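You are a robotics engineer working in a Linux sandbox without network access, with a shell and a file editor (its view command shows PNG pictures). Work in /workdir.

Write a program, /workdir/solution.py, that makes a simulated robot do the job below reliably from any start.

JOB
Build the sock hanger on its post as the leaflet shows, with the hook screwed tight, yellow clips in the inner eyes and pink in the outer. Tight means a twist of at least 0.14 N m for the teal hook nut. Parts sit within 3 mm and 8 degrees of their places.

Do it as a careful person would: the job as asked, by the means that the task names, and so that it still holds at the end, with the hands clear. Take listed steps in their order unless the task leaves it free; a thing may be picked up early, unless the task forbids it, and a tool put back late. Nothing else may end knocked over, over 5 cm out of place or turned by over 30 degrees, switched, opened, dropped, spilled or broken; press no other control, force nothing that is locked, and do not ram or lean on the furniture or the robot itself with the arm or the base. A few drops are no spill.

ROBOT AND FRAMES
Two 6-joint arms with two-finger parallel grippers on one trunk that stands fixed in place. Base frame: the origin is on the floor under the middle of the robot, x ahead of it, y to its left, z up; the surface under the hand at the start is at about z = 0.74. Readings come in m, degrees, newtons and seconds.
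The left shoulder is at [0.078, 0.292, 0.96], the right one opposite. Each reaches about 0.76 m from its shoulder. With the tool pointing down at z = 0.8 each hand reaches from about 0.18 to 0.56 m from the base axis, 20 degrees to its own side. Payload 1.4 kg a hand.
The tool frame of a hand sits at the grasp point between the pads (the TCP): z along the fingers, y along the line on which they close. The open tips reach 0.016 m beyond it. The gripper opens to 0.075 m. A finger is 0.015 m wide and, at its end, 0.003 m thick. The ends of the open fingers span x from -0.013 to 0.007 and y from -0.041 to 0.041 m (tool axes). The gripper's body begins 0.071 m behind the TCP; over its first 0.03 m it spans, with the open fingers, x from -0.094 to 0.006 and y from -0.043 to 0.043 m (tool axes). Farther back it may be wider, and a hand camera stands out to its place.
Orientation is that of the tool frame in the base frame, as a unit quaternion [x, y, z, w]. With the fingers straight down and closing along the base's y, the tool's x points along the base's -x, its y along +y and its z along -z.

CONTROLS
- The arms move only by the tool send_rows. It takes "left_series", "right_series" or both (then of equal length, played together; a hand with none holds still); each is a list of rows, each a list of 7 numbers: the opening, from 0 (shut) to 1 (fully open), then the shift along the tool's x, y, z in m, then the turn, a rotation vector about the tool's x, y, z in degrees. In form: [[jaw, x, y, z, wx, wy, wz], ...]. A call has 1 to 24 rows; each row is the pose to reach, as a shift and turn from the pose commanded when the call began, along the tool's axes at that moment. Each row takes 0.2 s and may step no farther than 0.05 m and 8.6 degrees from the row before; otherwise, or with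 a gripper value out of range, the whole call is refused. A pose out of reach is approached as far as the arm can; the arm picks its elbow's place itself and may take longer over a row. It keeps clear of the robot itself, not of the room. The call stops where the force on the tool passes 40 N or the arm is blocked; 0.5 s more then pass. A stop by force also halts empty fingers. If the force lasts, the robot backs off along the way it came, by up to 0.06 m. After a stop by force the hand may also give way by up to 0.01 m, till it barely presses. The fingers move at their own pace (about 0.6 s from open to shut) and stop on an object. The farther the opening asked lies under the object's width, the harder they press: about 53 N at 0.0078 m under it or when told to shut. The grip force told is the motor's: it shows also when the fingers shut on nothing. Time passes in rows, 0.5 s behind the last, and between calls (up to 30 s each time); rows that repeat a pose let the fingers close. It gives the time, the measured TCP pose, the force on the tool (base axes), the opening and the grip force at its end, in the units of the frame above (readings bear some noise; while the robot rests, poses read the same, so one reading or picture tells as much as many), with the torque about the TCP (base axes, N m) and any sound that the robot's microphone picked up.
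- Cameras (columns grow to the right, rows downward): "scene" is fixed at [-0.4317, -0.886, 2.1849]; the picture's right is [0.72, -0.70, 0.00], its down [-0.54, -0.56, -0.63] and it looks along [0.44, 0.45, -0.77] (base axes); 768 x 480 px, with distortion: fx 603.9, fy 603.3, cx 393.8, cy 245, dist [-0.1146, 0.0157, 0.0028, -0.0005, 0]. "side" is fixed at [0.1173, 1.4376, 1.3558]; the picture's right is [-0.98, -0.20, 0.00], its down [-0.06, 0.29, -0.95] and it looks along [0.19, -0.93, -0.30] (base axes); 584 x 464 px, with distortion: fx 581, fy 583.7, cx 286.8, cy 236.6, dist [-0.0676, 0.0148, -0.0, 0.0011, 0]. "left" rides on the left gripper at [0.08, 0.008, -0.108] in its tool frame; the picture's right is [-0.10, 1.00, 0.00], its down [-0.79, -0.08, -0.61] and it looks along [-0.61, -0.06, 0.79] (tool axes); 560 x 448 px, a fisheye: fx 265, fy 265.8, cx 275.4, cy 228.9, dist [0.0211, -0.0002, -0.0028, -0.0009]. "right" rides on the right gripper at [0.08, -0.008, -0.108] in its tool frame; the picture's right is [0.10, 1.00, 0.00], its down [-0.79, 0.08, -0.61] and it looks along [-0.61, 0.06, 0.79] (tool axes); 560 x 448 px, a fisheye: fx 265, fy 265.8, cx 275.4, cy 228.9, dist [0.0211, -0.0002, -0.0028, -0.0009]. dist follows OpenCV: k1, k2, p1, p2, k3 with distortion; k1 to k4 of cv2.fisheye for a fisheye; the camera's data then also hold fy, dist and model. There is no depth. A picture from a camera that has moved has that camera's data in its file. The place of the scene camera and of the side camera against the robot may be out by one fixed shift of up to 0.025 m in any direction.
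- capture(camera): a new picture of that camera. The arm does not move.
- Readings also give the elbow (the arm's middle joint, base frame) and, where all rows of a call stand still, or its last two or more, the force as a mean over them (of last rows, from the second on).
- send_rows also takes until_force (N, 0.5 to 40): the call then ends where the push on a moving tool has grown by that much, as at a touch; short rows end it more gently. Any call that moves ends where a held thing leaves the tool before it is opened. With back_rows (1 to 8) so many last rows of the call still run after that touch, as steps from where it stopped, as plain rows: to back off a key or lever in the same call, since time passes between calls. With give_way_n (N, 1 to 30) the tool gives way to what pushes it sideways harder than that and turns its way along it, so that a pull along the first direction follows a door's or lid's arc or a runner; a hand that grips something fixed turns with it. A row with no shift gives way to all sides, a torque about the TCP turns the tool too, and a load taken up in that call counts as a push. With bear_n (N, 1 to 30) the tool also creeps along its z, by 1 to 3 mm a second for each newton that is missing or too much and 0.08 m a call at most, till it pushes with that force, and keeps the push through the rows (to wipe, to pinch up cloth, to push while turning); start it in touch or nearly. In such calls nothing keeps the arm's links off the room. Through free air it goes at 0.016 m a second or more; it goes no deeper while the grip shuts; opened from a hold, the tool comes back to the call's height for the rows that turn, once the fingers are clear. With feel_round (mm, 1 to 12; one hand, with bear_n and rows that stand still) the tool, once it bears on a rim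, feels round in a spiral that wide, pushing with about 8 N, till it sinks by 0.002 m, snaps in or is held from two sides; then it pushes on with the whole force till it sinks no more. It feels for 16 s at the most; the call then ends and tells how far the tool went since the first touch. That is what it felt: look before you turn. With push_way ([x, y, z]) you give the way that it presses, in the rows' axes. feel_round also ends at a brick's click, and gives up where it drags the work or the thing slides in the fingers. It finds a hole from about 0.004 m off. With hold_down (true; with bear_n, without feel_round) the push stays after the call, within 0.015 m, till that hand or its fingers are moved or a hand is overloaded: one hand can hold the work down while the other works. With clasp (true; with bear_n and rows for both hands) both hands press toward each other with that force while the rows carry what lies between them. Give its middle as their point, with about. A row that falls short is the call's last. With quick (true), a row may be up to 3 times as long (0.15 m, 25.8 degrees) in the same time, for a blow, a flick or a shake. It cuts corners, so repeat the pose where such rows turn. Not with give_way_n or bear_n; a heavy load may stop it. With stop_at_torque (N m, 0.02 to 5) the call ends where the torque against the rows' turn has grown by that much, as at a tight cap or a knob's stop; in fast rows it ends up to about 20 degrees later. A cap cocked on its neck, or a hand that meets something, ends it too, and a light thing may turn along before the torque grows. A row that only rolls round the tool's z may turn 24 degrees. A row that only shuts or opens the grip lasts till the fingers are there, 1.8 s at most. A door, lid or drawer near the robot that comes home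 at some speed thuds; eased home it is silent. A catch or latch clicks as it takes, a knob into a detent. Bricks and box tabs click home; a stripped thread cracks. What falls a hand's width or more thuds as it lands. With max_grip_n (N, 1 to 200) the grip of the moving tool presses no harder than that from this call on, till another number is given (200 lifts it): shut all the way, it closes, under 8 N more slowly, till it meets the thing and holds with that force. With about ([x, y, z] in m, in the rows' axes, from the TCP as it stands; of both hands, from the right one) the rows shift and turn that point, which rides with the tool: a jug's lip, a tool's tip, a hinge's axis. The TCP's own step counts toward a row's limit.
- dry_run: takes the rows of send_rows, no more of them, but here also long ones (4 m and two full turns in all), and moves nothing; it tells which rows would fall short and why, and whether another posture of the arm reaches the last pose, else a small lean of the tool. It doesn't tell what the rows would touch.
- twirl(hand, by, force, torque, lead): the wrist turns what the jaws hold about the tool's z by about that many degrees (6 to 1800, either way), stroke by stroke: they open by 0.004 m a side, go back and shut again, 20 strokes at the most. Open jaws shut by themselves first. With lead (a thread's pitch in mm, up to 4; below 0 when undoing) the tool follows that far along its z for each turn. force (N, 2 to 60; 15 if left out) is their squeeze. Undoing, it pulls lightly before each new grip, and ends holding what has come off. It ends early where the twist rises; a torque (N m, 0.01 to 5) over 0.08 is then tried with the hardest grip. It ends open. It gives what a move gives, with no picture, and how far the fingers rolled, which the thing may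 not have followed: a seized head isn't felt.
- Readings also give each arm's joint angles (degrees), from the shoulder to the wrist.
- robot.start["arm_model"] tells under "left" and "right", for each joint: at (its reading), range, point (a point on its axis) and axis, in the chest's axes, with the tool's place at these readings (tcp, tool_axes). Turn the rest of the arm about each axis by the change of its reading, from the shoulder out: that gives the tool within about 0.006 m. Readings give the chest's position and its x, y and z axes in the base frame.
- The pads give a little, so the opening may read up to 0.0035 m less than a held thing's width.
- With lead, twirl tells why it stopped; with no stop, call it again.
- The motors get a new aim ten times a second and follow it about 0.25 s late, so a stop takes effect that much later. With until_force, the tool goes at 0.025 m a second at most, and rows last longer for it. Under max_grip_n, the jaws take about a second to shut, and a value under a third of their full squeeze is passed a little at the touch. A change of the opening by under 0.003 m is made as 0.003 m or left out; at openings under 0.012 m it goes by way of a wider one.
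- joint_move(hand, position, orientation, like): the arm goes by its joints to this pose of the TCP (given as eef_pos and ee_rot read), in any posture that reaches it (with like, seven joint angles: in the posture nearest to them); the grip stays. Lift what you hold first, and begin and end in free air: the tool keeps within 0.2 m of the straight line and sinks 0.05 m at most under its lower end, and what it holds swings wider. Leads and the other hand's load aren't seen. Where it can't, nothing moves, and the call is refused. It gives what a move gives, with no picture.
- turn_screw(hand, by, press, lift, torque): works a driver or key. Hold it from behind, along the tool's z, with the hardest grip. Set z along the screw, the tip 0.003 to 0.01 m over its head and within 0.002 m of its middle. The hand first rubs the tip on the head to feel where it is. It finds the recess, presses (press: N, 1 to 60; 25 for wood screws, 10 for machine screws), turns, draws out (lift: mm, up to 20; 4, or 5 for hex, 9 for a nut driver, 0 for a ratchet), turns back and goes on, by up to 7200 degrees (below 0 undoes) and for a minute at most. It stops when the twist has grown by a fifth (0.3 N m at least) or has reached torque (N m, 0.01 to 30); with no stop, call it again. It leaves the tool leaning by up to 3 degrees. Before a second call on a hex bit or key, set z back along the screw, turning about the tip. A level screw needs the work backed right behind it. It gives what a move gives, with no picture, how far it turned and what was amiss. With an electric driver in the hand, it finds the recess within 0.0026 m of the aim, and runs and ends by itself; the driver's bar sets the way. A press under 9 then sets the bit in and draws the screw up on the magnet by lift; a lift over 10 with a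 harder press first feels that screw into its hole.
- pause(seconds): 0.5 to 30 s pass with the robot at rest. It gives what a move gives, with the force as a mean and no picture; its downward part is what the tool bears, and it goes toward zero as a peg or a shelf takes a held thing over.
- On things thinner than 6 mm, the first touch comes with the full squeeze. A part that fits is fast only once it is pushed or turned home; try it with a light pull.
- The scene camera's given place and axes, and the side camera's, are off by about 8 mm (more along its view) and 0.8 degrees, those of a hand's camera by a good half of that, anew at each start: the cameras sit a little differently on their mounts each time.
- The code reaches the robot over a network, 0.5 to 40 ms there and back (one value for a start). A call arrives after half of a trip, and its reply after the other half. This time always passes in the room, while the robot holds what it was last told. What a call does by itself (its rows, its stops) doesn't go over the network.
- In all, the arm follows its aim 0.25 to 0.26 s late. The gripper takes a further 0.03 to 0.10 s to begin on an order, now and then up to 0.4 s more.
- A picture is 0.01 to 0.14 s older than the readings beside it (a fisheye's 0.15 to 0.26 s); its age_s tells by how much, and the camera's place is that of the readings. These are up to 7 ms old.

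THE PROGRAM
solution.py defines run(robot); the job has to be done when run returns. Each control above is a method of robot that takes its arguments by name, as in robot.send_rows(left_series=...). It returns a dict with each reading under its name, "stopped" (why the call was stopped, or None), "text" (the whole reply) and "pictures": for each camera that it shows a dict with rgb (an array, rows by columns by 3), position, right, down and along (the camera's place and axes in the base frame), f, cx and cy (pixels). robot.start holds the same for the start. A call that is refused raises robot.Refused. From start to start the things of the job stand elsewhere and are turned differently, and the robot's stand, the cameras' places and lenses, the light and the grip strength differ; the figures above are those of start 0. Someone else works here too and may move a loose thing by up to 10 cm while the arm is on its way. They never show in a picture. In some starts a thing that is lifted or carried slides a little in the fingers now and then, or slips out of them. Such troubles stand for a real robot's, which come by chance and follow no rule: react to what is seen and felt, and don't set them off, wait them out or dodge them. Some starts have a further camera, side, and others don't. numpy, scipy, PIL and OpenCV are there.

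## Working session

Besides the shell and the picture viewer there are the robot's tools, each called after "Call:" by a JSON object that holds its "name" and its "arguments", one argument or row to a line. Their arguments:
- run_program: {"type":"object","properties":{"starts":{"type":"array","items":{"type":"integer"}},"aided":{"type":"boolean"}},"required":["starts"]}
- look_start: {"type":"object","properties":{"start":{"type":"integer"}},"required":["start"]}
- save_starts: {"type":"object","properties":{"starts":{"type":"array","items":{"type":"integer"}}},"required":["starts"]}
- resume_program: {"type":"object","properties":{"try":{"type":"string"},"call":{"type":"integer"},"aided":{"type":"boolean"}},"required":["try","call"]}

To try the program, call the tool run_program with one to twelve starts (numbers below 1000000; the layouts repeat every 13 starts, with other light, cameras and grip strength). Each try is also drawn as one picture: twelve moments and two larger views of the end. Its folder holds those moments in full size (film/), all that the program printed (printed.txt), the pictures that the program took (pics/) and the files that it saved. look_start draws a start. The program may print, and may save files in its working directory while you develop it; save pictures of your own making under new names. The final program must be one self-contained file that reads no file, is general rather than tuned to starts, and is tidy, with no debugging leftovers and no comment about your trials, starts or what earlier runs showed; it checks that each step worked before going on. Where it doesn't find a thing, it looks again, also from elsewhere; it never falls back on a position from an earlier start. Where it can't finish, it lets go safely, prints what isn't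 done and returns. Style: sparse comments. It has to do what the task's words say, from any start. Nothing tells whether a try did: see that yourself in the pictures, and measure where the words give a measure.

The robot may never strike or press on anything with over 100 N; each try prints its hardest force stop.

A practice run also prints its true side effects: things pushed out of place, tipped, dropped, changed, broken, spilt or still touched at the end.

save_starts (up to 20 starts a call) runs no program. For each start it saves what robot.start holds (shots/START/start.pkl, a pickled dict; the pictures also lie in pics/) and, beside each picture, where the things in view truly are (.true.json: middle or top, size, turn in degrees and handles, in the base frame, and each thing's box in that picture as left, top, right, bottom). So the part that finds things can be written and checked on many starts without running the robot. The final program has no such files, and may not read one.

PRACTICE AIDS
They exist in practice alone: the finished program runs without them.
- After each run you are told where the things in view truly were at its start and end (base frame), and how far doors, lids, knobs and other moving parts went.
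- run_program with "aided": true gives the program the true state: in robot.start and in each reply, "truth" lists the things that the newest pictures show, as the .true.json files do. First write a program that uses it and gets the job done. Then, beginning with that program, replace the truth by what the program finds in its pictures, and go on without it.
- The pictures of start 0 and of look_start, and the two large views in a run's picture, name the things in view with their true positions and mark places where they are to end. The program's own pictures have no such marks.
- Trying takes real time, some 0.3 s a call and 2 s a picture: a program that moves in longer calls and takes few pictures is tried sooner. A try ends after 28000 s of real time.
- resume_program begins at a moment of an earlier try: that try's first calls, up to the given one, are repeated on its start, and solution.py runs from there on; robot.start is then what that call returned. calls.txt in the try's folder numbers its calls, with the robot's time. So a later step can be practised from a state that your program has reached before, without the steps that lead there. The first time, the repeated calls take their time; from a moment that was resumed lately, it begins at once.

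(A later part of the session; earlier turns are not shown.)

```bash
cd /workdir; cat src/e_arm.py src/i_skills.py
```

```text
from d_view import *
from dbg import *  # dbg


# ---------------------------------------------------------------- one arm

OPENING = 0.075
FRICTION_LAG = np.radians([0.18, 0.7, 0.5, 0.6, 0.4, 0.35])


class Calibration:
    """Kalman filter for how the tool truly lies against the board, given the joint readings.

    The state holds the shoulder's pose, the joints' offsets, sag and play, and what is left over near the last look.
    """

    LEFT_OVER = spread(0.7, 0.15)

    def __init__(self, hand, board):
        self.hand, self.shoulder = hand, inv(board) @ frame(SHOULDER[hand])
        self.state = np.r_[np.zeros(12), np.radians([0, 0, 0.3, 0.45, 1, 0, -0.2, -0.05, 0, -0.05, 0, -0.03]), np.zeros(6)]
        self.cover = block_diag(spread(20, (1, 1, 3)), np.diag(np.radians(
            [1, 2, 3, 3, 3, 3, 0.01, 0.15, 0.2, 0.4, 0.7, 0.01, 0.12, 0.06, 0.06, 0.1, 0.12, 0.12]) ** 2), self.LEFT_OVER)

    def base(self):
        return nudged(self.shoulder, self.state[:6]) @ frame(-SHOULDER[self.hand])

    def true_joints(self, q, way):
        q = q + self.state[6:12]
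        return q + self.state[12:18] * weight_torques(self.hand, q) + self.state[18:24] * way

    def tool(self, q, way):
        return nudged(self.base() @ forward(self.hand, self.true_joints(q, way)), self.state[24:])

    def rough_joints(self, tools):
        return inverse(self.hand, inv(self.base()) @ tools) - self.state[6:12] - self.state[12:18] * [0, 8, 5, 0.5, 0, 0]

    def bent_joints(self, tools):
        """How the joints truly stand, given that the TCP reads about right in the middle of the workspace."""
        middle = np.radians([0, 35, 85, 55, 0, 0])
        shift = (forward(self.hand, middle) - forward(self.hand, self.true_joints(middle, 0)))[:3, 3]
        return inverse(self.hand, shifted(inv(self.base()) @ tools, shift))

    def bounded(self, q):
        """Joint readings near the given ones that the arm can take up."""
        for _ in range(3):
            q = np.clip(q, *(LIMITS + [DEG, -DEG]).T)
            true = self.bent_joints(self.tool(q, 0))
            q = q + np.clip(true, *(TRUE_LIMITS + [2 * DEG, -2 * DEG]).T) - true
        return np.clip(q, *(LIMITS + [DEG, -DEG]).T)

    def joints(self, tool, way):
        true = inverse(self.hand, inv(self.base()) @ nudged(tool, -self.state[24:]))
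        q = true - self.state[6:12]
        for _ in range(2):
            q = q + true - self.true_joints(q, way)
        return q

    def slopes(self, q, way, point):
        tip, base = self.tool(q, way)[:3, 3], self.base()
        J = np.kron(np.eye(2), base[:3, :3]) @ jacobian(self.hand, self.true_joints(q, way))
        load = weight_torques(self.hand, q + self.state[6:12])
        return lever(point - tip) @ np.hstack([lever(tip - apply(base, SHOULDER[self.hand])), J, J * load, J * way, np.eye(6)])

    def moved(self, angle):
        kept = np.r_[np.ones(24), np.full(6, math.exp(-angle / 0.5) * 0.97)]
        self.state *= kept
        self.cover *= np.outer(kept, kept)
        self.cover[24:, 24:] += (1 - kept[-1] ** 2) * self.LEFT_OVER

    def board_shift(self, shift, turn):
        """What it adds to the covariance if the board may have slid by so much."""
        to_shoulder = lever(self.shoulder[:3, 3])
        return block_diag(to_shoulder @ spread((shift, shift, 0), (0, 0, turn)) @ to_shoulder.T, np.zeros((24, 24)))

    def board_moved(self, motion):
        self.shoulder, self.state[:6] = inv(motion) @ nudged(self.shoulder, self.state[:6]), 0
        self.cover += self.board_shift(5, 1.2)

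    def correct(self, H, step, posterior):
        prior = H @ self.cover @ H.T
        gain = self.cover @ H.T @ np.linalg.inv(prior)
        self.state += gain @ step
        self.cover -= gain @ (prior - posterior) @ gain.T


class Arm:
    def __init__(self, robot, hand):
        self.robot, self.hand = robot, hand
        self.q = read_joints(robot.start, hand)
        self.aim, self.way, self.lag = self.q.copy(), np.zeros(6), np.outer([-1, 1], FRICTION_LAG)
        self.reply, self.jaw, self.width = robot.start, 1.0, robot.start[hand + "_width"]
        self.view = View(robot.start["pictures"][hand])
        self.mount = inv(forward(hand, self.q)) @ self.view.pose
        self.calibration = Calibration(hand, np.eye(4))
        self.held, self.hold, self.holds, self.grip, self.opening = None, None, [], 0.0, OPENING

    @property
    def tool(self):
        return self.calibration.tool(self.q, self.way)

    @property
    def gripping(self):
        return self.width > max(self.grip - 5 * MM, 2.5 * MM)

    def carry_along(self):
        if self.held:
            self.held.pose = self.tool @ self.hold

    def reading(self, name):
        return np.array(self.reply[f"{self.hand}_{name}"])

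    def note(self, reply):
        q = read_joints(reply, self.hand)
        if abs(q - self.q).max() > 0.05 * DEG:
            self.calibration.moved(np.linalg.norm(q - self.q))
        self.reply, self.q, self.width = reply, q, reply[self.hand + "_width"]
        self.carry_along()

    def picture(self):
        view = View(self.robot.capture(camera=self.hand)["pictures"][self.hand])
        view.pose, view.mount, view.width = self.tool @ self.mount, self.mount, self.width
        return view

    def send(self, aims, **options):
        """Plays commanded joint angles as rows; False if the call was stopped."""
        poses = inv(forward(self.hand, self.aim)) @ forward(self.hand, np.array(aims))
        rows = np.column_stack([np.full(len(poses), self.jaw), poses[:, :3, 3], rotvec(poses[:, :3, :3]) / DEG])
        self.note(self.robot.send_rows(**{self.hand + "_series": rows.tolist()}, **options))
        self.aim = np.array(aims[-1])
        if self.reply["stopped"] or "bear_n" in options:
            self.relax()
        return not self.reply["stopped"]

    def relax(self):
        """Commands the pose that the arm has, so that it stops pressing and its command is known again."""
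        reply, self.aim = self.reply, self.q.copy()
        pose = forward(self.hand, self.aim)
        self.note(self.robot.joint_move(hand=self.hand, position=pose[:3, 3].tolist(), like=list(reply[self.hand + "_joint angles"]),
                                        orientation=Rotation.from_matrix(pose[:3, :3]).as_quat().tolist()))
        self.reply = {**self.reply, "stopped": reply["stopped"], "text": reply["text"]}

    def short_steps(self, start, end):
        step = gap(forward(self.hand, end), forward(self.hand, start))
        if np.linalg.norm(step[:3]) < 0.049 and np.linalg.norm(step[3:]) < 8.5 * DEG and abs(end - start).max() < 20 * DEG:
            return [end]
        return self.short_steps(start, (start + end) / 2) + self.short_steps((start + end) / 2, end)

    def follow(self, path, free=True, **options):
        """Runs through joint readings, leading each joint by its friction; False if it didn't get there."""
        start, aims, last, way = self.q, [self.aim], self.q, np.zeros(6)
        path = np.clip(path, *LIMITS.T)
        for q in path:
            moving = abs(q - last) > 0.06 * DEG
            way, last = np.where(moving, np.sign(q - last), way), np.where(moving, q, last)
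            aims += self.short_steps(aims[-1], q + self.lead(way))
        self.way = np.where(way == 0, self.way, way)
        aims += aims[-1:]
        before = self.aim.copy()  # dbg
        if not all(self.send(aims[i:i + 24], **options) for i in range(1, len(aims), 24)):
            return False
        record(self.hand, start, np.array(path), before, self.aim.copy(), self.q.copy(), self.lead(way), way, free)  # dbg
        miss = gap(forward(self.hand, self.q), forward(self.hand, path[-1]))
        if free and (np.linalg.norm(miss[:3]) > 13 * MM or np.linalg.norm(miss[3:]) > 3 * DEG):
            self.relax()
            return False
        if free and len(path) > 2:
            joints = np.nonzero(abs(path[-1] - path[-3]) > 0.5 * DEG)[0]
            self.lag[(way[joints] > 0).astype(int), joints] += 0.12 * np.clip(path[-1] - self.q, -0.5 * DEG, 0.5 * DEG)[joints]
        return True

    def lead(self, way):
        return np.where(way > 0, self.lag[1], self.lag[0]) * abs(way)

    def sweep(self, goal, pace=1.0):
        """Goes to joint readings on a straight line among the joints."""
        poses = forward(self.hand, np.linspace(self.q, goal, 9))
        steps = np.array([gap(b, a) for a, b in zip(poses, poses[1:])])
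        length = np.maximum(np.linalg.norm(steps[:, :3], axis=1) / 0.04, np.linalg.norm(steps[:, 3:], axis=1) / (7.5 * DEG))
        count = 1 + int(8 * length.max() / pace)
        shares = np.interp(np.arange(1, count + 3), [0, 1, count + 1, count + 2], [0, 0.3, count - 0.3, count]) / count
        return self.follow(self.q + shares[:, None] * (goal - self.q))

    def glide(self, goal, pace=8 * MM, free=True, **options):
        """Takes the tool straight to a pose."""
        step = gap(self.tool, goal)
        count = max(3, math.ceil(max(np.linalg.norm(step[:3]), np.linalg.norm(step[3:]) * 0.1) / pace))
        change = self.calibration.joints(goal, self.way) - self.calibration.joints(nudged(goal, step * 0.2), self.way)
        way = np.where(abs(change) > 0.012 * DEG, np.sign(change), self.way)
        rests = (1 + np.cos(np.arange(1, count + 1) / count * math.pi)) / 2
        return self.follow([self.calibration.joints(nudged(goal, step * rest), way) for rest in rests], free, **options)

    def shove(self, goal):
        """Takes the tool sideways to a pose against a small resistance; the soft joints need an aim beyond it."""
        way, beyond = unit((goal - self.tool)[:3, 3] * [1, 1, 0]), 0.0
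        for _ in range(8):
            self.glide(shifted(goal, beyond * way), free=False)
            left = (goal - self.tool)[:3, 3] @ way
            log("   shove %.1f left %.1f" % (beyond / MM, left / MM), (goal - self.tool)[:3, 3] / MM, self.reading("contact_force"), hanger())  # dbg
            beyond += left + 0.7 * MM
            if left < 0.4 * MM or beyond > 30 * MM:
                break

    def trace(self, tools, free=True, **options):
        """Takes the tool through poses."""
        return self.follow([self.calibration.joints(tool, self.way) for tool in tools], free, **options)

    def set_jaw(self, width, **options):
        jaw, self.jaw = self.jaw, float(np.clip(width / OPENING, 0, 1))
        if jaw != self.jaw:
            self.send([self.aim], **options)
from h_job import *


# ---------------------------------------------------------------- taking and putting

PIVOT, SWING = placed(-20, 200, 0), 10 * DEG
PADS = placed(-2, 0, 8)
FIRM, ASKEW = spread((1.2, 0.4, 1.2), (1.2, 2.2, 1.2)), spread((5, 0.6, 5), (4, 12, 4))


def unspun(kind, pose, like):
    """The pose of a round part, turned about its own axis to be like another."""
    return frame(pose[:3, 3], along(pose[:3, 2], like[:3, 0])) if kind.round else pose


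def nearest(poses, pose):
    return poses[np.linalg.norm((poses - pose)[:, :3, 3], axis=1).argmin()]


class Handler(Worker):
    """Takes parts and puts them down, watching each step."""

    swung = 0.0

    def confirm(self, part, views, prior, cover, spans=(12, 6, 3), least=0.55):
        """Fits a part near a pose; None if the pictures show that it isn't there."""
        kind = part.kind
        fit = self.world.fit(kind, views, prior, cover, part, spans=spans)
        absence = self.world.absence(kind, views, fit.pose, part)
        log("confirm", kind.name, "%.2f" % fit.share, fit.count, "abs %.2f" % absence, gap(fit.pose, prior) / U)  # dbg
        plain = fit.share > 0.75 and fit.count > 30
        least = 0.35 if absence < 0.05 else least
        return fit if absence < (0.4 if plain else 0.15) and (fit.share > least or fit.total < 16) else None

    def refit(self, part, views, shift=0.8, turn=0.8):
        fit = self.confirm(part, views, part.pose, part.cover + doubt(part.kind, part.pose, shift, turn))
        if fit is None:
            raise Mishap(f"the {part.kind.name} is not where it was")
        part.pose, part.cover = supported(part.kind, fit.pose, fit.cover), fit.cover
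        return fit

    def watch_hold(self, arm, free=True):
        """Looks at the board and at the part in the fingers: held as before, sagged by its weight, or knocked askew."""
        part, before, view = arm.held, arm.view.tool, self.look(arm)
        kind, pads = part.kind, arm.tool @ PADS
        if not arm.gripping:
            raise Mishap(f"the {kind.name} slipped out")
        downs = -np.array([before[2, :3], pads[2, :3]]) * [1, 0, 1]
        levers = np.cross(apply(inv(PADS) @ arm.holds[0], kind.centre), downs) * EY
        sags = block_diag(5 * MM * downs, 8 * DEG * np.clip(levers / (15 * MM), -1, 1))
        guesses = [(hold, np.zeros(6), FIRM, 10, 0) for hold in arm.holds]
        guesses.append((arm.holds[0], sags.sum(0) / 2, FIRM + sags.T @ sags / 2, 16, 1.5))
        found = []
        for hold, step, cover, span, penalty in guesses + [(arm.holds[0], np.zeros(6), ASKEW, 30, 5)] * free:
            pose = arm.tool @ hold
            to_board = lever(pose[:3, 3] - pads[:3, 3]) @ np.kron(np.eye(2), pads[:3, :3])
            pose, cover = nudged(pose, to_board @ step), to_board @ cover @ to_board.T + doubt(kind, pose, 0, 0)
            fit = all(cost > 2 + penalty for cost, _, _ in found) and self.confirm(part, [view], pose, cover, (span, 6, 3), 0.35)
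            if fit:
                fitted = unspun(kind, fit.pose, pose)
                strain = gap(fitted, pose) @ np.linalg.solve(cover, gap(fitted, pose)) / 2
                cost = min(20, 0.6 * fit.total) * (1 - fit.share) + strain + penalty
                found.append((cost, fitted, inv(arm.tool) @ fitted if penalty else hold))
        if not found:
            raise Mishap(f"the {kind.name} is askew in the fingers")
        _, part.pose, hold = min(found, key=lambda option: option[0])
        hold is arm.holds[0] or log("SLID", gap(hold, arm.holds[0]) / U, [round(f[0], 1) for f in found])  # dbg
        arm.hold = inv(arm.tool) @ part.pose
        arm.holds = [hold] if hold is arm.holds[-1] else [hold, arm.holds[-1]]
        truth(part)  # dbg
        return view

    def reach(self, arm, tool, **options):
        if not arm.glide(tool, **options):
            raise Mishap("the hand was held up")

    def take(self, part, step):
        arm, planned = step.arm, part.pose
        self.park(self.arms[arm is self.arms[0]])
        arm.set_jaw(step.opening)
        self.travel(arm, arm.calibration.joints(step.tool @ BACK, arm.way))
        for back in (16, 0, 10, 0):
            self.refit(part, [self.look(arm)])
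            tool = unspun(part.kind, part.pose, planned) @ inv(planned) @ step.tool
            self.reach(arm, tool @ placed(0, 0, -back))
            miss = apply(inv(tool), arm.tool[:3, 3])
            if np.linalg.norm(miss * [1, 0.5, 1]) < 2.2 * MM:
                break
        if np.linalg.norm(miss) > 5 * MM:
            raise Mishap("the hand was held up")
        arm.opening = step.opening
        arm.set_jaw(0)
        log("grip", "%.1f of %.1f" % (arm.width / MM, step.width / MM), "miss", miss / MM)  # dbg
        if not max(3 * MM, step.width - 6 * MM) < arm.width < step.width + 4 * MM:
            raise Mishap(f"the {part.kind.name} was not caught")
        arm.held, arm.grip = part, arm.width
        turn = inv(unspun(part.kind, part.pose, planned)) @ part.pose
        arm.hold = frame(miss * [-1, 0, -1]) @ step.hold @ turn
        arm.holds, start = [arm.hold], arm.tool
        for move in step.way_out:
            self.reach(arm, nudged(start, move), free=move is step.way_out[-1])
        self.watch_hold(arm)

    def line_up(self, arm, station, place, aside):
        """Lowers the held part to just over its place, checking it at each entry height; False if it slid or met the rim."""
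        part, hold, clip, shares = arm.held, arm.hold, arm.held.kind in CLIPS, [0]
        for height in station.entries:
            offset = (height + 2.5) * MM * EZ + aside * (height > 30)
            for tries in (2, 1, 0):
                arrived = arm.glide(shifted(station.pose @ place, offset) @ inv(arm.hold))
                pressing = clip and arm.reading("contact_force")[2] > 3.2
                view = self.watch_hold(arm, not clip or height == station.entries[0])
                if station.host:
                    shares.append(0)
                    with contextlib.suppress(Mishap):
                        shares[-1] = self.refit(station.host, [view], 0.3, (0.2, 0.2, 0.5)).share
                    pressing |= shares[-1] < max(0.3, min(0.75, max(shares) - 0.2))
                miss = apply(part.pose - station.pose @ place, -height * MM * EZ * clip) - offset
                log("line", height, miss / MM, gap(part.pose, station.pose @ place)[3:5] / DEG, "PRESSING" * int(pressing))  # dbg
                if not arrived or pressing or miss[2] > 6 * MM or apart(part.kind, hold, arm.hold) > 6 * MM:
                    return False
                if np.linalg.norm(miss[:2]) < {60: 2, 46: 6}.get(height, 0.9) * MM or not tries:
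                    break
                self.reach(arm, shifted(station.pose @ place, offset + 9.5 * MM * EZ) @ inv(arm.hold))
        return True

    def put(self, arm, station):
        """Lowers the held part into a station; a clip that meets the rim is tried a little nearer and farther."""
        part, clip = arm.held, arm.held.kind in CLIPS
        play = (2.5 if station.entries and not clip else 7) * MM
        for aside in np.array([0, 0, 4, -4, 0]) * MM:
            pose, hold = self.planner.best_pose(arm, station), arm.hold
            if pose is None:
                break
            place = inv(station.pose) @ pose
            self.travel(arm, arm.calibration.joints(shifted(pose, station.rise) @ inv(hold), arm.way))
            view = self.watch_hold(arm)
            if apart(part.kind, hold, arm.hold) > 6 * MM:
                continue
            if self.line_up(arm, station, place, aside * unit((pose - view.pose)[:3, 3] * [1, 1, 0])):
                pose = station.pose @ place
                if not station.entries:
                    self.reach(arm, shifted(pose, 9 * MM * EZ) @ inv(arm.hold))
                arm.glide(shifted(pose, (1 if station.host else -1.5) * MM * EZ) @ inv(arm.hold), pace=5 * MM, free=False)
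                self.watch_hold(arm, not clip)
                log("seat", gap(part.pose, pose) / U, arm.reading("contact_force"))  # dbg
                miss = (part.pose - pose)[:3, 3]
                if miss[2] < play or part.kind is NUT and np.hypot(*miss[:2]) < 2.5 * MM:
                    return self.let_go(arm, self.square(arm, station.host) if station.host and part.kind is OUTER_CLIP else pose)
            self.reach(arm, shifted(arm.tool, (pose[2, 3] + station.rise[2] - part.pose[2, 3]) * EZ))
        raise Mishap(f"the {part.kind.name} did not go in")

    def square(self, arm, host):
        """Swings an arm by its outer clip to both ends of the hub's play, which centres it in its slot, then to the middle."""
        clip, host.pose = arm.held, host.face_up
        slot, turned = nearest(ARM_PLACES, host.pose), clip.pose[:3, :3]
        eye = (slot @ EYES[OUTER_CLIP])[:3, 3]
        for angle in (HUB_PLAY + EYE_PLAY, -HUB_PLAY - EYE_PLAY, EYE_PLAY, 0):
            arm.shove(frame(apply(spin(EZ, angle), eye) + MM * EZ, turned) @ inv(arm.hold))
            log("square %.1f" % (angle / DEG), (clip.pose[:3, 3] - apply(spin(EZ, angle), eye)) / MM, arm.reading("contact_force"), hanger())  # dbg
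        host.pose, host.cover = slot, spread(0.5, (0.2, 0.2, 1))
        return frame(eye, along(EZ, turned[:, 0]))

    def set_down(self, arm):
        """Lays the held part on the mat, however it is held."""
        tool = self.planner.landing(arm)
        if tool is None:
            raise Mishap(f"there is no room to put the {arm.held.kind.name} down")
        self.travel(arm, arm.calibration.joints(shifted(tool, 40 * MM * EZ), arm.way))
        self.look(arm)
        arm.glide(tool, pace=5 * MM, free=False)
        self.let_go(arm, arm.tool @ arm.hold)

    def let_go(self, arm, pose):
        part, arm.held = arm.held, None
        arm.set_jaw(arm.opening)
        part.pose, part.cover = pose, doubt(part.kind, pose, (0.8, 0.8, 2.5), 1.5)
        self.reach(arm, arm.tool @ BACK)
        self.refit(part, [self.look(arm)])
        truth(part)  # dbg

    def put_away(self, arm):
        """Hangs a held clip in a rack if the hold allows it; otherwise lays the part on the mat."""
        part = arm.held
        stows = sorted(self.planner.stows(part), key=lambda stow: stow.cost) if part.kind in CLIPS else []
        stow = next((stow for stow in stows if self.planner.best_pose(arm, stow) is not None), None)
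        if stow:
            with contextlib.suppress(Mishap):
                self.put(arm, stow)
        if arm.held and arm.gripping:
            self.set_down(arm)

    def swing_board(self, angle):
        """Turns the board by its near rack, which draws the right end nearer or takes it back."""
        motions = PIVOT @ spin(EZ, np.linspace(0, -angle, 14)) @ inv(PIVOT)
        tools = [tool_pose(np.array([RACKS[0], -335, DECK + 5]) * MM, turn * DEG, pitch * DEG) for turn in (-90, 90) for pitch in (0, 15, 30)]
        arm, tool = min(itertools.product(self.arms, tools), key=lambda pair: stance_cost(pair[0], motions @ pair[1]).sum())
        arm.opening = 55 * MM
        arm.set_jaw(arm.opening)
        self.go(arm, arm.calibration.joints(tool @ BACK, arm.way))
        self.look(arm)
        self.reach(arm, tool)
        arm.set_jaw(0)
        if not 22 * MM < arm.width < 32 * MM:
            raise Mishap("the rack was not caught")
        start = arm.tool
        arm.trace(motions @ start, free=False)
        arm.relax()
        motion = nudged(start, gap(arm.tool, start) * LEVEL) @ inv(start)
        self.swung -= heading(motion)
        for each in self.arms:
            each.calibration.board_moved(motion)
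        arm.set_jaw(arm.opening)
        self.reach(arm, shifted(arm.tool, 40 * MM * EZ))
        self.inspect(SURVEY[1] + AROUND_SPOT, 2)

    def free_hands(self):
        """After a mishap: puts down what is still held, opens the fingers and draws back."""
        for arm in self.arms:
            if arm.held and np.linalg.norm((PLACES[arm.held.kind] - arm.held.pose)[:, :3, 3], axis=1).min() < 7 * MM:
                arm.held = None
            if arm.held and arm.gripping:
                with contextlib.suppress(Mishap):
                    self.put_away(arm)
            if arm.held and arm.gripping:
                arm.glide(self.planner.lowered(arm), pace=5 * MM, free=False)
            arm.held = None
            if arm.jaw == 0:
                arm.set_jaw(arm.opening)
            if self.planner.room(arm.tool, arm.width, far=20 * MM) < 15 * MM:
                arm.glide(arm.tool @ BACK)
```

```bash
cd /workdir; cat src/j_build.py src/h_job.py
```

```text
from i_skills import *


# ---------------------------------------------------------------- the job

TIGHT = 0.3
STROKE = 90 * DEG
ON_STUD = spread((0.3, 0.3, 1.5), (0.5, 0.5, 8))


def hook_grip(nut, turn, pitch, up=0.0):
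    return tool_pose([0, 0, nut.pose[2, 3] + (RING_HEIGHT - 4) * MM + up], turn, pitch)


def roll(arm, nut, start, end, pitch, up=0.0, **options):
    shares = np.linspace(0, 1, 2 + int(abs(end - start) / (6 * DEG)))[1:]
    return arm.trace([hook_grip(nut, start + (end - start) * share, pitch, up) for share in shares], **options)


class Builder(Handler):
    def __init__(self, robot):
        super().__init__(robot)
        self.tight, self.twists, self.stuck = False, [], 0

    def places(self, kind):
        if kind in CLIPS:
            return [Station(kind, EYES[kind], entries=ENTRIES[kind], host=host) for host in self.world.of(ARM) if self.seated(host)]
        return [Station(kind, pose, any_turn=kind is NUT, entries=ENTRIES[kind]) for pose in PLACES[kind]]

    def seated(self, part):
        kind = part.kind
        for pose in (station.pose @ twin for station in self.places(kind) for twin in kind.symmetries[:1 if kind.round else 2]):
            miss, axes = (part.pose - pose)[:3, 3] / MM, (part.pose * pose)[:3, :3].sum(0)
            if (np.hypot(*miss[:2]) < 3 + (kind is NUT) and abs(miss[2]) < 3 + THREAD * (kind is NUT)
                    and axes[0 if kind is ARM else 2:].min() > math.cos(7 * DEG)):
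                return True
        return False

    def unseated(self, kind):
        return [part for part in self.world.of(kind) if not self.seated(part)]

    def carry(self, part, step):
        """Does one step; after a mishap it frees the hands and looks for the part again."""
        log("STEP", part.kind.name, show(part.pose), step.arm.hand, desc(step.tool), "c%.1f" % step.cost, step.target and show(step.target.pose))  # dbg
        try:
            self.take(part, step)
            self.put(step.arm, step.target) if step.target else self.set_down(step.arm)
            if step.target and step.target.host and not self.seated(part):
                self.find_again(part)
        except Mishap as mishap:
            self.planner.spurned.append((step.arm, step.tool))
            self.recover(mishap)
            self.find_again(step.target and step.target.host, part)
        checkpoint(self)  # dbg

    def find_again(self, *parts):
        for part in filter(None, parts):
            views = self.inspect(part.centre + AROUND_SPOT / 2, 2)
            try:
                self.refit(part, views, 2, 2)
            except Mishap:
                self.world.parts.remove(part)
                self.survey(part.centre)

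    def advance(self, parts, goals):
        """Brings one of the parts a step nearer to a goal; if no hand gets at any, looks anew or draws the board nearer."""
        for plan in (lambda part: self.planner.first_step(part, goals(part)), self.planner.odd_step):
            steps = [(part, step) for part in parts for step in [plan(part)] if step]
            if steps:
                self.stuck = 0
                return self.carry(*min(steps, key=lambda pair: pair[1].cost))
        self.stuck += 1
        log("STUCK", self.stuck, [show(part.pose) for part in parts])  # dbg
        if self.stuck > 6:
            raise Mishap("a part is lost or out of reach")
        if self.stuck % 2 == 0 and any(part.centre[1] < -0.1 for part in parts):
            return self.swing_to(SWING)
        self.world.parts = [part for part in self.world.parts if part not in parts]
        self.survey(parts[0].centre if parts else None)

    def swing_to(self, angle):
        for _ in range(2):
            try:
                if abs(angle - self.swung) > 2.5 * DEG:
                    self.swing_board(angle - self.swung)
            except Mishap as mishap:
                self.recover(mishap)

    def recover(self, mishap):
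        print(f"Trying again: {mishap}.")
        log("MISHAP", mishap)  # dbg
        self.free_hands()

    def strays(self):
        return [part for kind in CLIPS for part in self.unseated(kind) if apart(kind, kind.stows, part.pose).min() > 6 * MM]

    def tidy(self):
        """Hangs stray clips in the racks while there is still room to turn them."""
        for _ in range(8 * len(self.strays())):
            if self.strays() and self.stuck < 4:
                self.advance(self.strays(), self.planner.stows)
        self.swing_to(0)

    def install(self, kind):
        def goals(part):
            places = self.places(kind)
            return [places[i] for i in self.planner.vacant(part, [station.pose for station in places])]

        for _ in range(12 + 6 * kind.count):
            parts = self.unseated(kind)
            if not parts and not self.world.missing(kind):
                self.check([ARM, kind] if kind is OUTER_CLIP else [kind])
                if not self.unseated(kind) and not self.world.missing(kind):
                    return
            else:
                self.advance([part for part in parts if goals(part)], goals)
        raise Mishap(f"not every {kind.name} could be put in its place")

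    def check(self, kinds):
        """Looks the hanger over from two sides."""
        parts = [part for kind in kinds for part in self.world.of(kind)]
        views = self.inspect(np.array([part.centre for part in self.world.parts if self.seated(part)]), 2, lowest=0.9)
        for part in parts:
            try:
                self.refit(part, views, (1.3, 1.3, 2), 1.5)
                truth(part)  # dbg
            except Mishap:
                self.find_again(part)

    def watch_nut(self, arm, nut):
        nut.pose, nut.cover = placed(0, 0, nut.pose[2, 3] / MM, heading(nut.pose)), ON_STUD
        self.refit(nut, [self.look(arm)])
        truth(nut)  # dbg

    def grip_hook(self, arm, nut, turn, pitch):
        """Grips the hook by its faces at about that heading; gives the exact one."""
        self.watch_nut(arm, nut)
        turn += wrap(2 * (heading(nut.pose) - turn)) / 2
        self.reach(arm, hook_grip(nut, turn, pitch))
        arm.set_jaw(0)
        arm.grip = arm.width
        if not 3 * MM < arm.width < 10 * MM:
            raise Mishap("the hook was not caught")
        return turn

    def screw_stance(self, nut):
        """The hand, the middle heading and the pitch that leave the joints most room through a half turn."""
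        def merit(stance):
            arm, middle, pitch = stance
            tools = hook_grip(nut, middle + np.linspace(-STROKE, STROKE, 9), pitch)
            return min(8 * DEG, *(slack(arm.calibration.joints(tool, arm.way)) for tool in tools),
                       *slack(arm.calibration.bent_joints(tools), TRUE_LIMITS)) - pitch / 10

        return max(((arm, math.atan2(*-arm.calibration.shoulder[1::-1, 3]) + lead * DEG, pitch * DEG)
                    for arm in self.arms for lead in (0, -10, 10) for pitch in range(20, 41, 5)), key=merit)

    def twist(self, back=1):
        """How far a recent torque reading lies over those of the freely running nut."""
        return self.twists[-back] - np.percentile(self.twists, 25) if len(self.twists) >= back else 0.0

    def stroke(self, arm, nut, turn, end, pitch):
        """Turns the gripped hook toward a heading, in short steps once it goes hard; gives the heading reached."""
        stops, stopped = 0, False
        while turn > end + 2 * DEG and not self.tight:
            hard = stopped or self.twist() > 0.08
            goal = max(end, turn - (8 if hard else 60) * DEG)
            stopped = not roll(arm, nut, turn, goal, pitch, -MM, free=False, stop_at_torque=1.0 if hard else 0.3)
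            stops += stopped
            if stops > 6 or not arm.gripping:
                raise Mishap("the hook does not turn")
            if stopped:
                turn += wrap(heading(arm.tool) + math.pi - turn)
            else:
                self.twists.append(arm.reading("torque")[2])
                turn, self.tight = goal, self.twist() > TIGHT and self.twist(2) > 0.7 * TIGHT
                log("  twist", round(turn / DEG), arm.reading("torque") * 100, "%.2f" % self.twist(), "%.1f" % ((arm.aim - arm.q)[5] / DEG))  # dbg
        return turn

    def screw(self, nut):
        """Turns the hook clockwise in half turns until the twist has grown enough."""
        arm, middle, pitch = self.screw_stance(nut)
        log("screw", arm.hand, middle / DEG, pitch / DEG)  # dbg

        def first_turn():
            return middle - STROKE + 12 * DEG + (heading(nut.pose) - middle + STROKE - 12 * DEG) % math.pi

        turn, arm.opening = first_turn(), 64 * MM
        self.park(self.arms[arm is self.arms[0]])
        arm.set_jaw(arm.opening)
        self.travel(arm, arm.calibration.joints(hook_grip(nut, turn, pitch, 50 * MM), arm.way))
        self.watch_nut(arm, nut)
        self.reach(arm, hook_grip(nut, turn, pitch))
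        for _ in range(16):
            turn = self.grip_hook(arm, nut, turn, pitch)
            hold = inv(arm.tool) @ nut.pose
            turn = self.stroke(arm, nut, turn, middle - STROKE, pitch)
            nut.pose = arm.tool @ hold
            arm.relax()
            arm.set_jaw(arm.opening)
            if self.tight:
                break
            roll(arm, nut, turn, first_turn(), pitch)
            turn = first_turn()
        self.reach(arm, hook_grip(nut, turn, pitch, 50 * MM))
        self.centre_hub(arm, nut, turn, pitch)

    def centre_hub(self, arm, nut, turn, pitch):
        """Screwing takes the hub to the end of its play in the post; this turns it back to the middle."""
        turn = self.grip_hook(arm, nut, turn, pitch) + HUB_PLAY + 0.5 * DEG
        arm.glide(hook_grip(nut, turn, pitch), free=False)
        arm.set_jaw(arm.opening)
        log("centred", hanger())  # dbg
        nut.pose = spin(EZ, HUB_PLAY) @ nut.pose
        self.reach(arm, hook_grip(nut, turn, pitch, 50 * MM))
        self.watch_nut(arm, nut)

    def tighten(self):
        for _ in range(4):
            self.install(NUT)
            nut, = self.world.of(NUT)
            try:
                self.tight or self.screw(nut)
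            except Mishap as mishap:
                self.recover(mishap)
                self.find_again(nut)
            checkpoint(self)  # dbg
            if self.tight and self.seated(nut) and nut.pose[2, 3] < (NUT_SEAT + 2.5) * MM:
                return self.check([ARM])
            self.tight = False
        raise Mishap("the hook nut could not be screwed tight")

    def crooked(self, limit=2 * MM):
        """The outer eyes that lie too far to the side of their places."""
        return [eye for eye in self.places(OUTER_CLIP) if abs(inv(nearest(PLACES[OUTER_CLIP], eye.pose)) @ eye.pose)[1, 3] > limit]

    def straighten(self, eye):
        """Grips the clip in an outer eye again to square its arm."""
        clip = min(self.world.of(OUTER_CLIP), key=lambda part: apart(OUTER_CLIP, part.pose, eye.pose))
        step = self.planner.cheapest(clip, [Station(OUTER_CLIP, clip.pose)], [eye], [])
        log("STRAIGHTEN", show(eye.pose), hanger())  # dbg
        try:
            if step:
                self.take(clip, step._replace(way_out=[]))
                self.let_go(step.arm, self.square(step.arm, eye.host))
        except Mishap as mishap:
            self.recover(mishap)
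            self.find_again(eye.host, clip)

    def build(self):
        self.wake()
        self.survey()
        checkpoint(self)  # dbg
        self.assemble()

    def assemble(self):
        self.tidy()
        self.install(ARM)
        self.install(DISC)
        self.tighten()
        for _ in range(4):
            for kind in CLIPS:
                if self.unseated(kind) or self.world.missing(kind):
                    self.install(kind)
            for eye in self.crooked():
                self.straighten(eye)
            self.swing_to(0)
            self.check(KINDS)
            log("FINAL", hanger(), [round((inv(nearest(PLACES[OUTER_CLIP], e.pose)) @ e.pose)[1, 3] / MM, 1) for e in self.places(OUTER_CLIP)])  # dbg
            if not self.undone() and not self.crooked():
                return

    def undone(self):
        counts = {kind: len(self.unseated(kind)) + self.world.missing(kind) for kind in KINDS}
        return ([f"{count} {kind.name}(s) not in place" for kind, count in counts.items() if count]
                + ["hook not tight"] * (not self.tight) + ["an arm out of line"] * bool(self.crooked(3 * MM)))


def run(robot):
    builder = Builder(robot)
    try:
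        builder.build()
    except (Mishap, robot.Refused) as mishap:
        print(f"Stopped: {mishap}.")
        builder.free_hands()
    for arm in builder.arms:
        with contextlib.suppress(Mishap, robot.Refused):
            builder.park(arm)
    print("Not done: " + "; ".join(builder.undone()) + "." if builder.undone() else "The sock hanger is built.")
from g_plan import *
from dbg import *  # dbg


# ---------------------------------------------------------------- seeing and moving

PARKED = {"left": np.radians([50, 5, 88, 78, 0, 0]), "right": np.radians([-50, 5, 88, 78, 0, 0])}
SURVEY = np.array([(-40, -330, 770), (-40, -200, 770), (-70, 260, 760), (50, 350, 760)]) * MM
SEARCH = np.array([(x, y, 760) for y in (370, 190, 0, -190, -370) for x in (-120, 90)]) * MM
BOARD_SLIDES = ((0.1, 0.02), (6, 1.5))
AROUND_SPOT = np.array([(x, y, 0) for x in (-50, -15, 15, 50) for y in (-40, 0, 40)]) * MM


class Mishap(Exception):
    pass


class Worker:
    """Finds the board and the parts, and moves the hands among them."""

    def __init__(self, robot):
        self.robot, self.world = robot, World()
        self.arms = [Arm(robot, hand) for hand in HANDS]
        self.planner = Planner(self.world, self.arms)

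    def park(self, arm):
        if abs(arm.q - PARKED[arm.hand]).max() > 4 * DEG:
            self.travel(arm, PARKED[arm.hand])

    def travel(self, arm, joints):
        corners = self.planner.route(arm, joints)
        if corners is None:
            raise Mishap("no clear way for the hand")
        for corner in corners:
            if not arm.sweep(corner, 0.7 if arm.held else 1.0):
                raise Mishap(f"the hand was stopped: {arm.reply['stopped']}")

    def go(self, arm, joints):
        self.park(self.arms[arm is self.arms[0]])
        self.travel(arm, joints)

    def look(self, arm, view=None, start=None):
        """A picture whose camera is placed against the board; it also corrects the arm's calibration."""
        view, calibration = view or arm.picture(), arm.calibration
        view.mount, prior = arm.mount, arm.tool @ arm.mount
        H = calibration.slopes(arm.q, arm.way, prior[:3, 3])
        fits = []
        for slide in BOARD_SLIDES:
            view.pose = prior
            arm.carry_along()
            cover = H @ (calibration.cover + calibration.board_shift(*slide)) @ H.T
            span = np.clip(800 * math.sqrt(np.trace(cover[:3, :3]) / 0.2 ** 2 + np.trace(cover[3:, 3:])), 9, 30)
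            fits.append(self.world.place_camera(view, prior, cover, arm.held, start=start, spans=(round(span), 6, 3)[start is not None:]))
            log("look", arm.hand[0], "%.2f" % fits[-1].share, fits[-1].count, "span %d" % span, gap(fits[-1].pose @ inv(arm.mount), arm.tool) / U)  # dbg
            if fits[0].share > 0.65 or fits[0].total < 100:
                break
        slid = int(fits[-1].share > max(fits[0].share + 0.15, 0.65))
        fit = fits[slid]
        view.placed = fit.share > 0.5 and fit.count > 20
        if view.placed:
            for other in self.arms:
                other.calibration.cover += other.calibration.board_shift(*BOARD_SLIDES[slid])
            calibration.correct(H, gap(fit.pose, prior), fit.cover)
        view.pose = arm.tool @ arm.mount
        arm.carry_along()
        view.balance(arm.view, self.world.items())
        arm.view = view
        self.world.note_table(view)
        keep(view, self.world)  # dbg
        return view

    def wake(self):
        """Calibrates each hand's camera on its fingers and finds the board with it."""
        for arm in self.arms:
            tool = forward(arm.hand, arm.q)
            if tool[2, 3] < 0.97:
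                arm.sweep(inverse(arm.hand, shifted(tool, [-0.02, 0, 0.99 - tool[2, 3]])))
        self.arms[0].sweep(PARKED["left"])
        board, cover = frame([0.48, -0.2, 0]), spread((70, 90, 8), (1, 1, 5))
        for arm, sides in zip(self.arms[::-1], ((-0.3, -0.18, -0.4), (0.08, 0.2, 0.03))):
            for y in sides:
                arm.sweep(inverse(arm.hand, tool_pose([0.36, y, 0.97], 0, 5 * DEG)))
                views = []
                for width in (12 * MM, 40 * MM, OPENING):
                    arm.set_jaw(width)
                    views.append(arm.picture())
                arm.mount = find_mount(views).pose
                arm.calibration = Calibration(arm.hand, board)
                arm.calibration.cover[:6, :6] = cover
                if self.find_board(arm, views[-1]):
                    break
            else:
                raise Mishap("the work board was not found")
            board, cover = inv(arm.calibration.base()), spread((30, 30, 8), (1, 1, 5))
            arm.sweep(PARKED[arm.hand])

    def find_board(self, arm, view):
        view.mount, view.pose = arm.mount, arm.tool @ arm.mount
        H = arm.calibration.slopes(arm.q, arm.way, view.pose[:3, 3])
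        rough, fits = rough_camera(view, H @ arm.calibration.cover @ H.T, self.world.rng), []
        for shift in sorted(range(-280, 281, 35), key=abs):
            fits.append(self.world.place_camera(view, shifted(rough, shift * MM * EY), spread(12, 2.5)))
            if fits[-1].share > 0.65 and fits[-1].count > 150:
                break
        best = max(fits, key=lambda fit: fit.share * (fit.count > 150))
        log("board", [round(f.share, 2) for f in fits], best.count)  # dbg
        return best.share > 0.55 and self.look(arm, view, best.pose).placed

    def inspect(self, points, count, lowest=0.865):
        """Pictures of some points from different sides."""
        views, arms = [], self.arms
        for _ in range(count + 3):
            arm, joints = self.planner.viewpoint(arms, points, views, lowest)
            with contextlib.suppress(Mishap):
                if arm and len(views) < count:
                    arms = [arm]
                    self.go(arm, joints)
                    arm.set_jaw(OPENING)
                    views.append(self.look(arm))
            if len(views) == count:
                break
        return views

    def discover(self, views):
        for kind in KINDS:
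            while views and self.world.missing(kind):
                fit = self.world.search(kind, views)
                if fit is None:
                    break
                self.world.parts.append(Part(kind, supported(kind, fit.pose, fit.cover), fit.cover))
                log("FOUND", kind.name, show(fit.pose), "%.2f" % fit.share, fit.count)  # dbg

    def survey(self, near=None):
        """Looks over the board, first round a given point, until every part is found."""
        rounds = [SURVEY] + [[spot] for spot in SEARCH]
        if near is not None:
            rounds.insert(0, [np.r_[near[:2], min(near[2], 0.8)]])
        views = []
        for spots in rounds:
            new = [view for spot in spots for view in self.inspect(spot + AROUND_SPOT, 2 if len(spots) > 1 else 3)]
            if not any(view.placed for view in new):
                self.wake()
            views += [view for view in new if view.placed]
            self.discover(views[-max(len(new), 6):])
            if not any(map(self.world.missing, KINDS)):
                return
```

```bash
cd /workdir; cat src/dbg.py; cat src/c_models.py
```

```text
from a_geom import *
import pickle,time,copy,os
np.set_printoptions(precision=1,suppress=True,linewidth=200)
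U=np.r_[[MM]*3,[DEG]*3]
KEPT=[];T0=time.time();CLOCK=[None]
def log(*a):
    if a[0]=='MISHAP': STATE['mishaps']=STATE.get('mishaps',0)+1
    with open('log.txt','a') as f: print('%4d'%(time.time()-T0),CLOCK[0]() if CLOCK[0] else '',*a,file=f)
def show(T): return '%s z%s x%s'%((T[:3,3]/MM).round(1),np.array2string(T[:3,2],precision=2),np.array2string(T[:3,0],precision=2))
def desc(T): return 'at %s tilt %.0f head %.0f'%((T[:3,3]/MM).round(),math.acos(min(1,-T[2,2]))/DEG,math.atan2(-T[0,1],T[1,1])/DEG)
def keep(v,W):
    v=copy.copy(v);v.parts=[(p.kind.name,p.pose) for p in W.parts];v.rgb=v.rgb.astype(np.uint8);os.makedirs('views',exist_ok=True);KEPT.append(0);pickle.dump(v,open('views/%03d.pkl'%(len(KEPT)-1),'wb'))

STATE=dict(truth=None,calls=0)
def truth(part):
    tr=STATE['truth']
    if not tr: return
    hub=STATE.get('hub')
    if hub is None: return
    sh=part.kind.shape;mine=apply(part.pose,(sh.low+sh.high)/2)
    c=[(apply(spin(EZ,-STATE.get('yaw',0)*DEG),np.array(t['centre'])-[hub[0],hub[1],0]),t) for t in tr if part.kind.name.split()[-1] in t['name'] and (part.kind.name.split()[0] in t['name'])]
    if c:
        p,t=min(c,key=lambda x:np.linalg.norm(x[0]-mine));log('   TRUTH',p/MM,'yaw',t.get('yaw'),'tilt',t.get('tilt'),'mine-true',(mine-p)/MM)
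class Enough(Exception): pass
class Proxy:
    def __init__(s,robot): s.robot=robot;s.start=robot.start;s.Refused=robot.Refused;s.t=robot.start.get('t',0);CLOCK[0]=lambda:'c%d t%.0f'%(STATE['calls'],s.t);STATE['truth']=robot.start.get('truth')
    def __getattr__(s,name):
        def f(**kw):
            r=getattr(s.robot,name)(**kw);STATE['calls']+=1;s.t=r.get('t',s.t);STATE['truth']=r.get('truth',STATE['truth'])
            for t in STATE['truth'] or ():
                if t['name']=='brown work board': STATE['yaw']=t['yaw']+90
                if t['name']=='hanger hub':
                    was=STATE.setdefault('hub0',t['centre']);STATE['hub']=t['centre']
                    if math.dist(was,t['centre'])>.0015: log('BOARD MOVED',(np.array(t['centre'])-was)/MM,STATE.get('yaw'));STATE['hub0']=t['centre']
            if s.t>STATE.get('limit',1e9) or STATE.get('mishaps',0)>STATE.get('most',99): raise Enough()
            if name!='capture':
                with open('replies.txt','a') as o: print('---',STATE['calls'],name,{k:v for k,v in kw.items() if 'series' not in k},'\n',r.get('text'),file=o)
                if r.get('stopped'): log('STOPPED',r['stopped'])
                if r.get('sound') or r.get('heard'): log('SOUND',r.get('sound') or r.get('heard'))
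            return r
        return f
def checkpoint(w):
    import c_models as c,io
    class P(pickle.Pickler):
        def persistent_id(s,o):
            if isinstance(o,c.Kind): return o.name
            if isinstance(o,Proxy): return 'robot'
            if isinstance(o,dict) and 'pictures' in o: return 'reply'
    os.makedirs('cp',exist_ok=True)
    with open('cp/%d.pkl'%STATE['calls'],'wb') as f: P(f).dump((w,STATE['calls'],STATE.get('hub')))
    log('CHECKPOINT',STATE['calls'])
def restore(file,robot):
    import c_models as c
    class P(pickle.Unpickler):
        def persistent_load(s,n): return robot if n=='robot' else (robot and robot.start) if n=='reply' else next(k for k in c.KINDS if k.name==n)
    w,STATE['calls'],STATE['hub']=P(open(file,'rb')).load();return w
def record(*a):
    with open('moves.pkl','ab') as f: pickle.dump((STATE['calls'],)+a,f)
def hanger():
    hub=STATE.get('hub');out=[]
    for t in STATE['truth'] or ():
        if t['name']=='hanger hub': out.append('hub %d'%(t['yaw']+90))
        if t['name']=='teal hook nut': out.append('nut %d'%t['yaw'])
    arms=sorted((math.atan2(t['centre'][1]-hub[1],t['centre'][0]-hub[0])/DEG) for t in STATE['truth'] or () if t['name']=='teal hanger arm')
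    return ' '.join(out)+' arms '+' '.join('%.1f'%(a%90-45) for a in arms)
from b_solids import *


# ---------------------------------------------------------------- the kit, in mm from the floor under the hub

TABLE_TOP, MAT_TOP, RAIL_TOP, DECK = 740, 749, 759, 817
SLOTS = np.radians([45, -45, 135, -135])
RACKS, RACK_HOLES = (-95, 15), (-205, -259, -313, -367)
PEG, INNER_EYE, OUTER_EYE = 20.1, 54.6, 114.6
ARM_THICK, DISC_THICK = 10, 8
NUT_SEAT, THREAD, STUD_TOP = 835, 6.4, 847
RING, RING_HEIGHT = 19.9, 55.7
HUB_PLAY, EYE_PLAY = 2.6 * DEG, 0.5 * DEG
AIRER = -535 * MM


def board_shape():
    solids = [box(WOOD, (-170, 130), (-410, 410), (TABLE_TOP, MAT_TOP - 0.4), step=9 * MM),
              box(GREY, (-165, 125), (-405, 405), (MAT_TOP - 0.5, MAT_TOP), step=9 * MM),
              box(WOOD, (-20, 20), (-20, 20), (MAT_TOP, 811)),
              upright(WOOD, 65, 335, MAT_TOP, 760, 3.5), upright(WOOD, 65, 235, MAT_TOP, 765, 3.5),
              upright(WOOD, 65, 235, MAT_TOP, 757, 10)]
    solids += [box(WOOD, (99, 111), (-5, 5), (MAT_TOP, DECK), spin(EZ, angle)) for angle in SLOTS]
    solids += [box(WOOD, (x - 4, x + 4), (175, 395), (MAT_TOP, RAIL_TOP), step=6 * MM) for x in (-118, -28)]
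    for x in RACKS:
        solids.append(box(WOOD, (x - 14, x + 14), (-397, -175), (DECK - 8, DECK), step=6 * MM))
        solids += [box(WOOD, (x - 14, x + 14), (y, y + 10), (MAT_TOP, DECK - 8)) for y in (-397, -185)]
    return Shape(solids)


def hub_shape():
    solids = [upright(WHITE, 0, 0, 811, DECK, 29), upright(STEEL, 0, 0, DECK, STUD_TOP, 4)]
    solids += [upright(WHITE, PEG * math.cos(angle), PEG * math.sin(angle), DECK, 824, 2.7) for angle in SLOTS]
    wall = [(7.6, 7.6)] + [(29 * math.cos(a), 29 * math.sin(a)) for a in np.linspace(15.2, 74.8, 7) * DEG]
    wall = np.array([(x, y, z) for x, y in wall for z in (DECK, 826)]) * MM
    return Shape(solids + [hull(WHITE, apply(spin(EZ, angle), wall)) for angle in SLOTS])


def arm_shape():
    """The origin lies under the root hole, x runs to the eyes."""
    wide, high = (-7, 7), (0, ARM_THICK)
    return Shape([box(TEAL, (-7.5, -3.3), wide, high), upright(TEAL, 0, 0, *high, 5, 3.3),
                  box(TEAL, (-3.3, 3.3), (3.3, 7), high), box(TEAL, (-3.3, 3.3), (-7, -3.3), high),
                  box(TEAL, (3.3, INNER_EYE - 8.6), wide, high), upright(TEAL, INNER_EYE, 0, *high, 13, 8.6),
                  box(TEAL, (INNER_EYE + 8.6, OUTER_EYE - 8.6), wide, high), upright(TEAL, OUTER_EYE, 0, *high, 13, 8.6)])


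def disc_shape():
    """Its rim may look lighter or darker than its face."""
    return Shape([upright(WHITE, 0, 0, DISC_THICK - 0.4, DISC_THICK, 28.5, 5), upright(RIM, 0, 0, 0, DISC_THICK - 0.4, 28.5, 5)])


def clip_shape(colour):
    """The origin lies under the head."""
    def peg(*cuts):
        return hull(colour, np.array([(x * wide, y * 4, z) for wide, z in cuts for x in (-1, 1) for y in (-1, 1)]) * MM, 3 * MM)

    return Shape([upright(colour, 0, 0, 0, 12.2, 10.6), upright(colour, 0, 0, 12.2, 14, 9), upright(colour, 0, 0, -10.3, 0, 7.5),
                  upright(colour, 0, 0, -13.7, -10.3, 2), peg((6.4, -13.7), (4.5, -37.5)), peg((4.5, -37.5), (5.3, -49), (2.9, -60))])


def nut_shape():
    """The origin lies under the bore, the hook opens toward x."""
    bend = [(RING * math.cos(a), 0, RING_HEIGHT + RING * math.sin(a)) for a in np.linspace(218.5, -10, 13) * DEG]
    path = [(0, 0, 20), (0, 0, 29.8)] + bend
    return Shape([upright(TEAL, 0, 0, 0, 17.5, 13.8), upright(TEAL, 0, 0, 17.5, 20, 11.5)]
                 + [tube(TEAL, a, b, 3.5, rims=b is path[-1]) for a, b in zip(path, path[1:])])


# Cross-sections of a finger: z, x of its front edge, y of its pad at that edge and at the back, y of its outer face.
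FINGER = np.array([(16, -3.9, 0.3, 0.25, 2.8), (8, -9.4, -0.1, 0.25, 4.25), (-2, -18.7, 0.2, 0.4, 5.95),
                   (-11, -26.3, 0.7, 0.9, 7.4), (-23, -40.4, 2.1, 1.6, 12.15), (-34, -67, 1.3, 2.3, 16.7),
                   (-44, -90, 0.3, 2.9, 20.8), (-56, -90, 3, 3.6, 25.35)])


def finger_shape(side):
    cuts = [[(front, side * pad, z), (front, side * (pad + 2), z), (7.15 - z / 110, side * heel, z),
             (7.15 - z / 110, side * outer, z)] for z, front, pad, heel, outer in FINGER]
    return Shape([hull(BLACK, np.array(a + b) * MM, 2 * MM) for a, b in zip(cuts, cuts[1:])])


BOARD, HUB = board_shape(), hub_shape()
TABLE = Shape([box(WOOD, (-225, 420), (-515, 515), (700, TABLE_TOP), step=20 * MM)])
FIXED = [(BOARD, np.eye(4)), (HUB, np.eye(4)), (TABLE, np.eye(4))]
FINGERS = {side: finger_shape(side) for side in (1, -1)}
PALM = Shape([box(BLACK, (-94, 11), (-70, 70), (-200, -53), step=20 * MM)])


def gripper_items(tool, width):
    return [(shape, tool @ frame(side * width / 2 * EY)) for side, shape in FINGERS.items()] + [(PALM, tool)]


def placed(x, y, z, turn=0.0):
    return frame(np.array([x, y, z]) * MM) @ spin(EZ, turn)


def resting(height, tilt=0, roll=0):
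    return placed(0, 0, height) @ spin(EX, tilt * DEG) @ spin(EZ, roll * DEG)


def turns(count):
    return spin(EZ, np.arange(count) * 2 * math.pi / count)


class Kind:
    """A sort of loose part: its shape, the ways it can lie, where it can be stowed, and the turns that don't change it."""

    def __init__(self, name, count, shape, rests, stows, symmetries):
        self.name, self.count, self.shape, self.colour = name, count, shape, shape.colour[0]
        self.rests, self.stows, self.symmetries = np.array(rests), np.array(stows), np.array(symmetries)
        self.round = len(symmetries) > 2
        cloud = np.random.default_rng(0).uniform(shape.low, shape.high, (20000, 3))
        depth = -shape.distance(cloud)
        self.core, self.centre = thinned(cloud[depth > 1.2 * MM], 60), cloud[depth > 0].mean(0)
        edges = shape.edges[:, 0]
        self.skin = thinned(edges[shape.distance(edges) > -0.3 * MM], 220)


ARM = Kind("hanger arm", 4, arm_shape(), [resting(0)],
           [placed(x, y, RAIL_TOP, turn) for x, turn in ((-135, 0), (-11, math.pi)) for y in np.arange(199, 380, 28.5)],
           [np.eye(4), resting(ARM_THICK, 180)])
DISC = Kind("clamp disc", 1, disc_shape(), [resting(0)], [placed(65, 235, 757)], turns(24))
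NUT = Kind("hook nut", 1, nut_shape(), [resting(0), resting(16.5, 102), resting(16.5, -102)],
           [placed(65, 335, MAT_TOP)], [np.eye(4)])
CLIPS = [Kind(f"{name} clip", 4, clip_shape(colour), [resting(10.2, 84), resting(10.2, 84, 90)],
              [placed(x, y, DECK, math.pi / 2) for x in RACKS for y in RACK_HOLES], turns(24))
         for name, colour in (("yellow", YELLOW), ("pink", PINK))]
INNER_CLIP, OUTER_CLIP = CLIPS
KINDS = [ARM, DISC, NUT] + CLIPS

ARM_PLACES = spin(EZ, SLOTS) @ placed(PEG, 0, DECK)
EYES = {INNER_CLIP: placed(INNER_EYE, 0, ARM_THICK), OUTER_CLIP: placed(OUTER_EYE, 0, ARM_THICK)}
PLACES = {ARM: ARM_PLACES, DISC: placed(0, 0, DECK + ARM_THICK)[None], NUT: placed(0, 0, NUT_SEAT + THREAD)[None],
          **{kind: ARM_PLACES @ eye for kind, eye in EYES.items()}}
ENTRIES = {ARM: (9,), DISC: (20,), NUT: (STUD_TOP + 1 - NUT_SEAT - THREAD,), **dict.fromkeys(CLIPS, (60, 46, 10))}
LOOKALIKES = {ARM: placed(INNER_EYE + OUTER_EYE, 0, 0, math.pi), NUT: spin(EZ, math.pi)}
```

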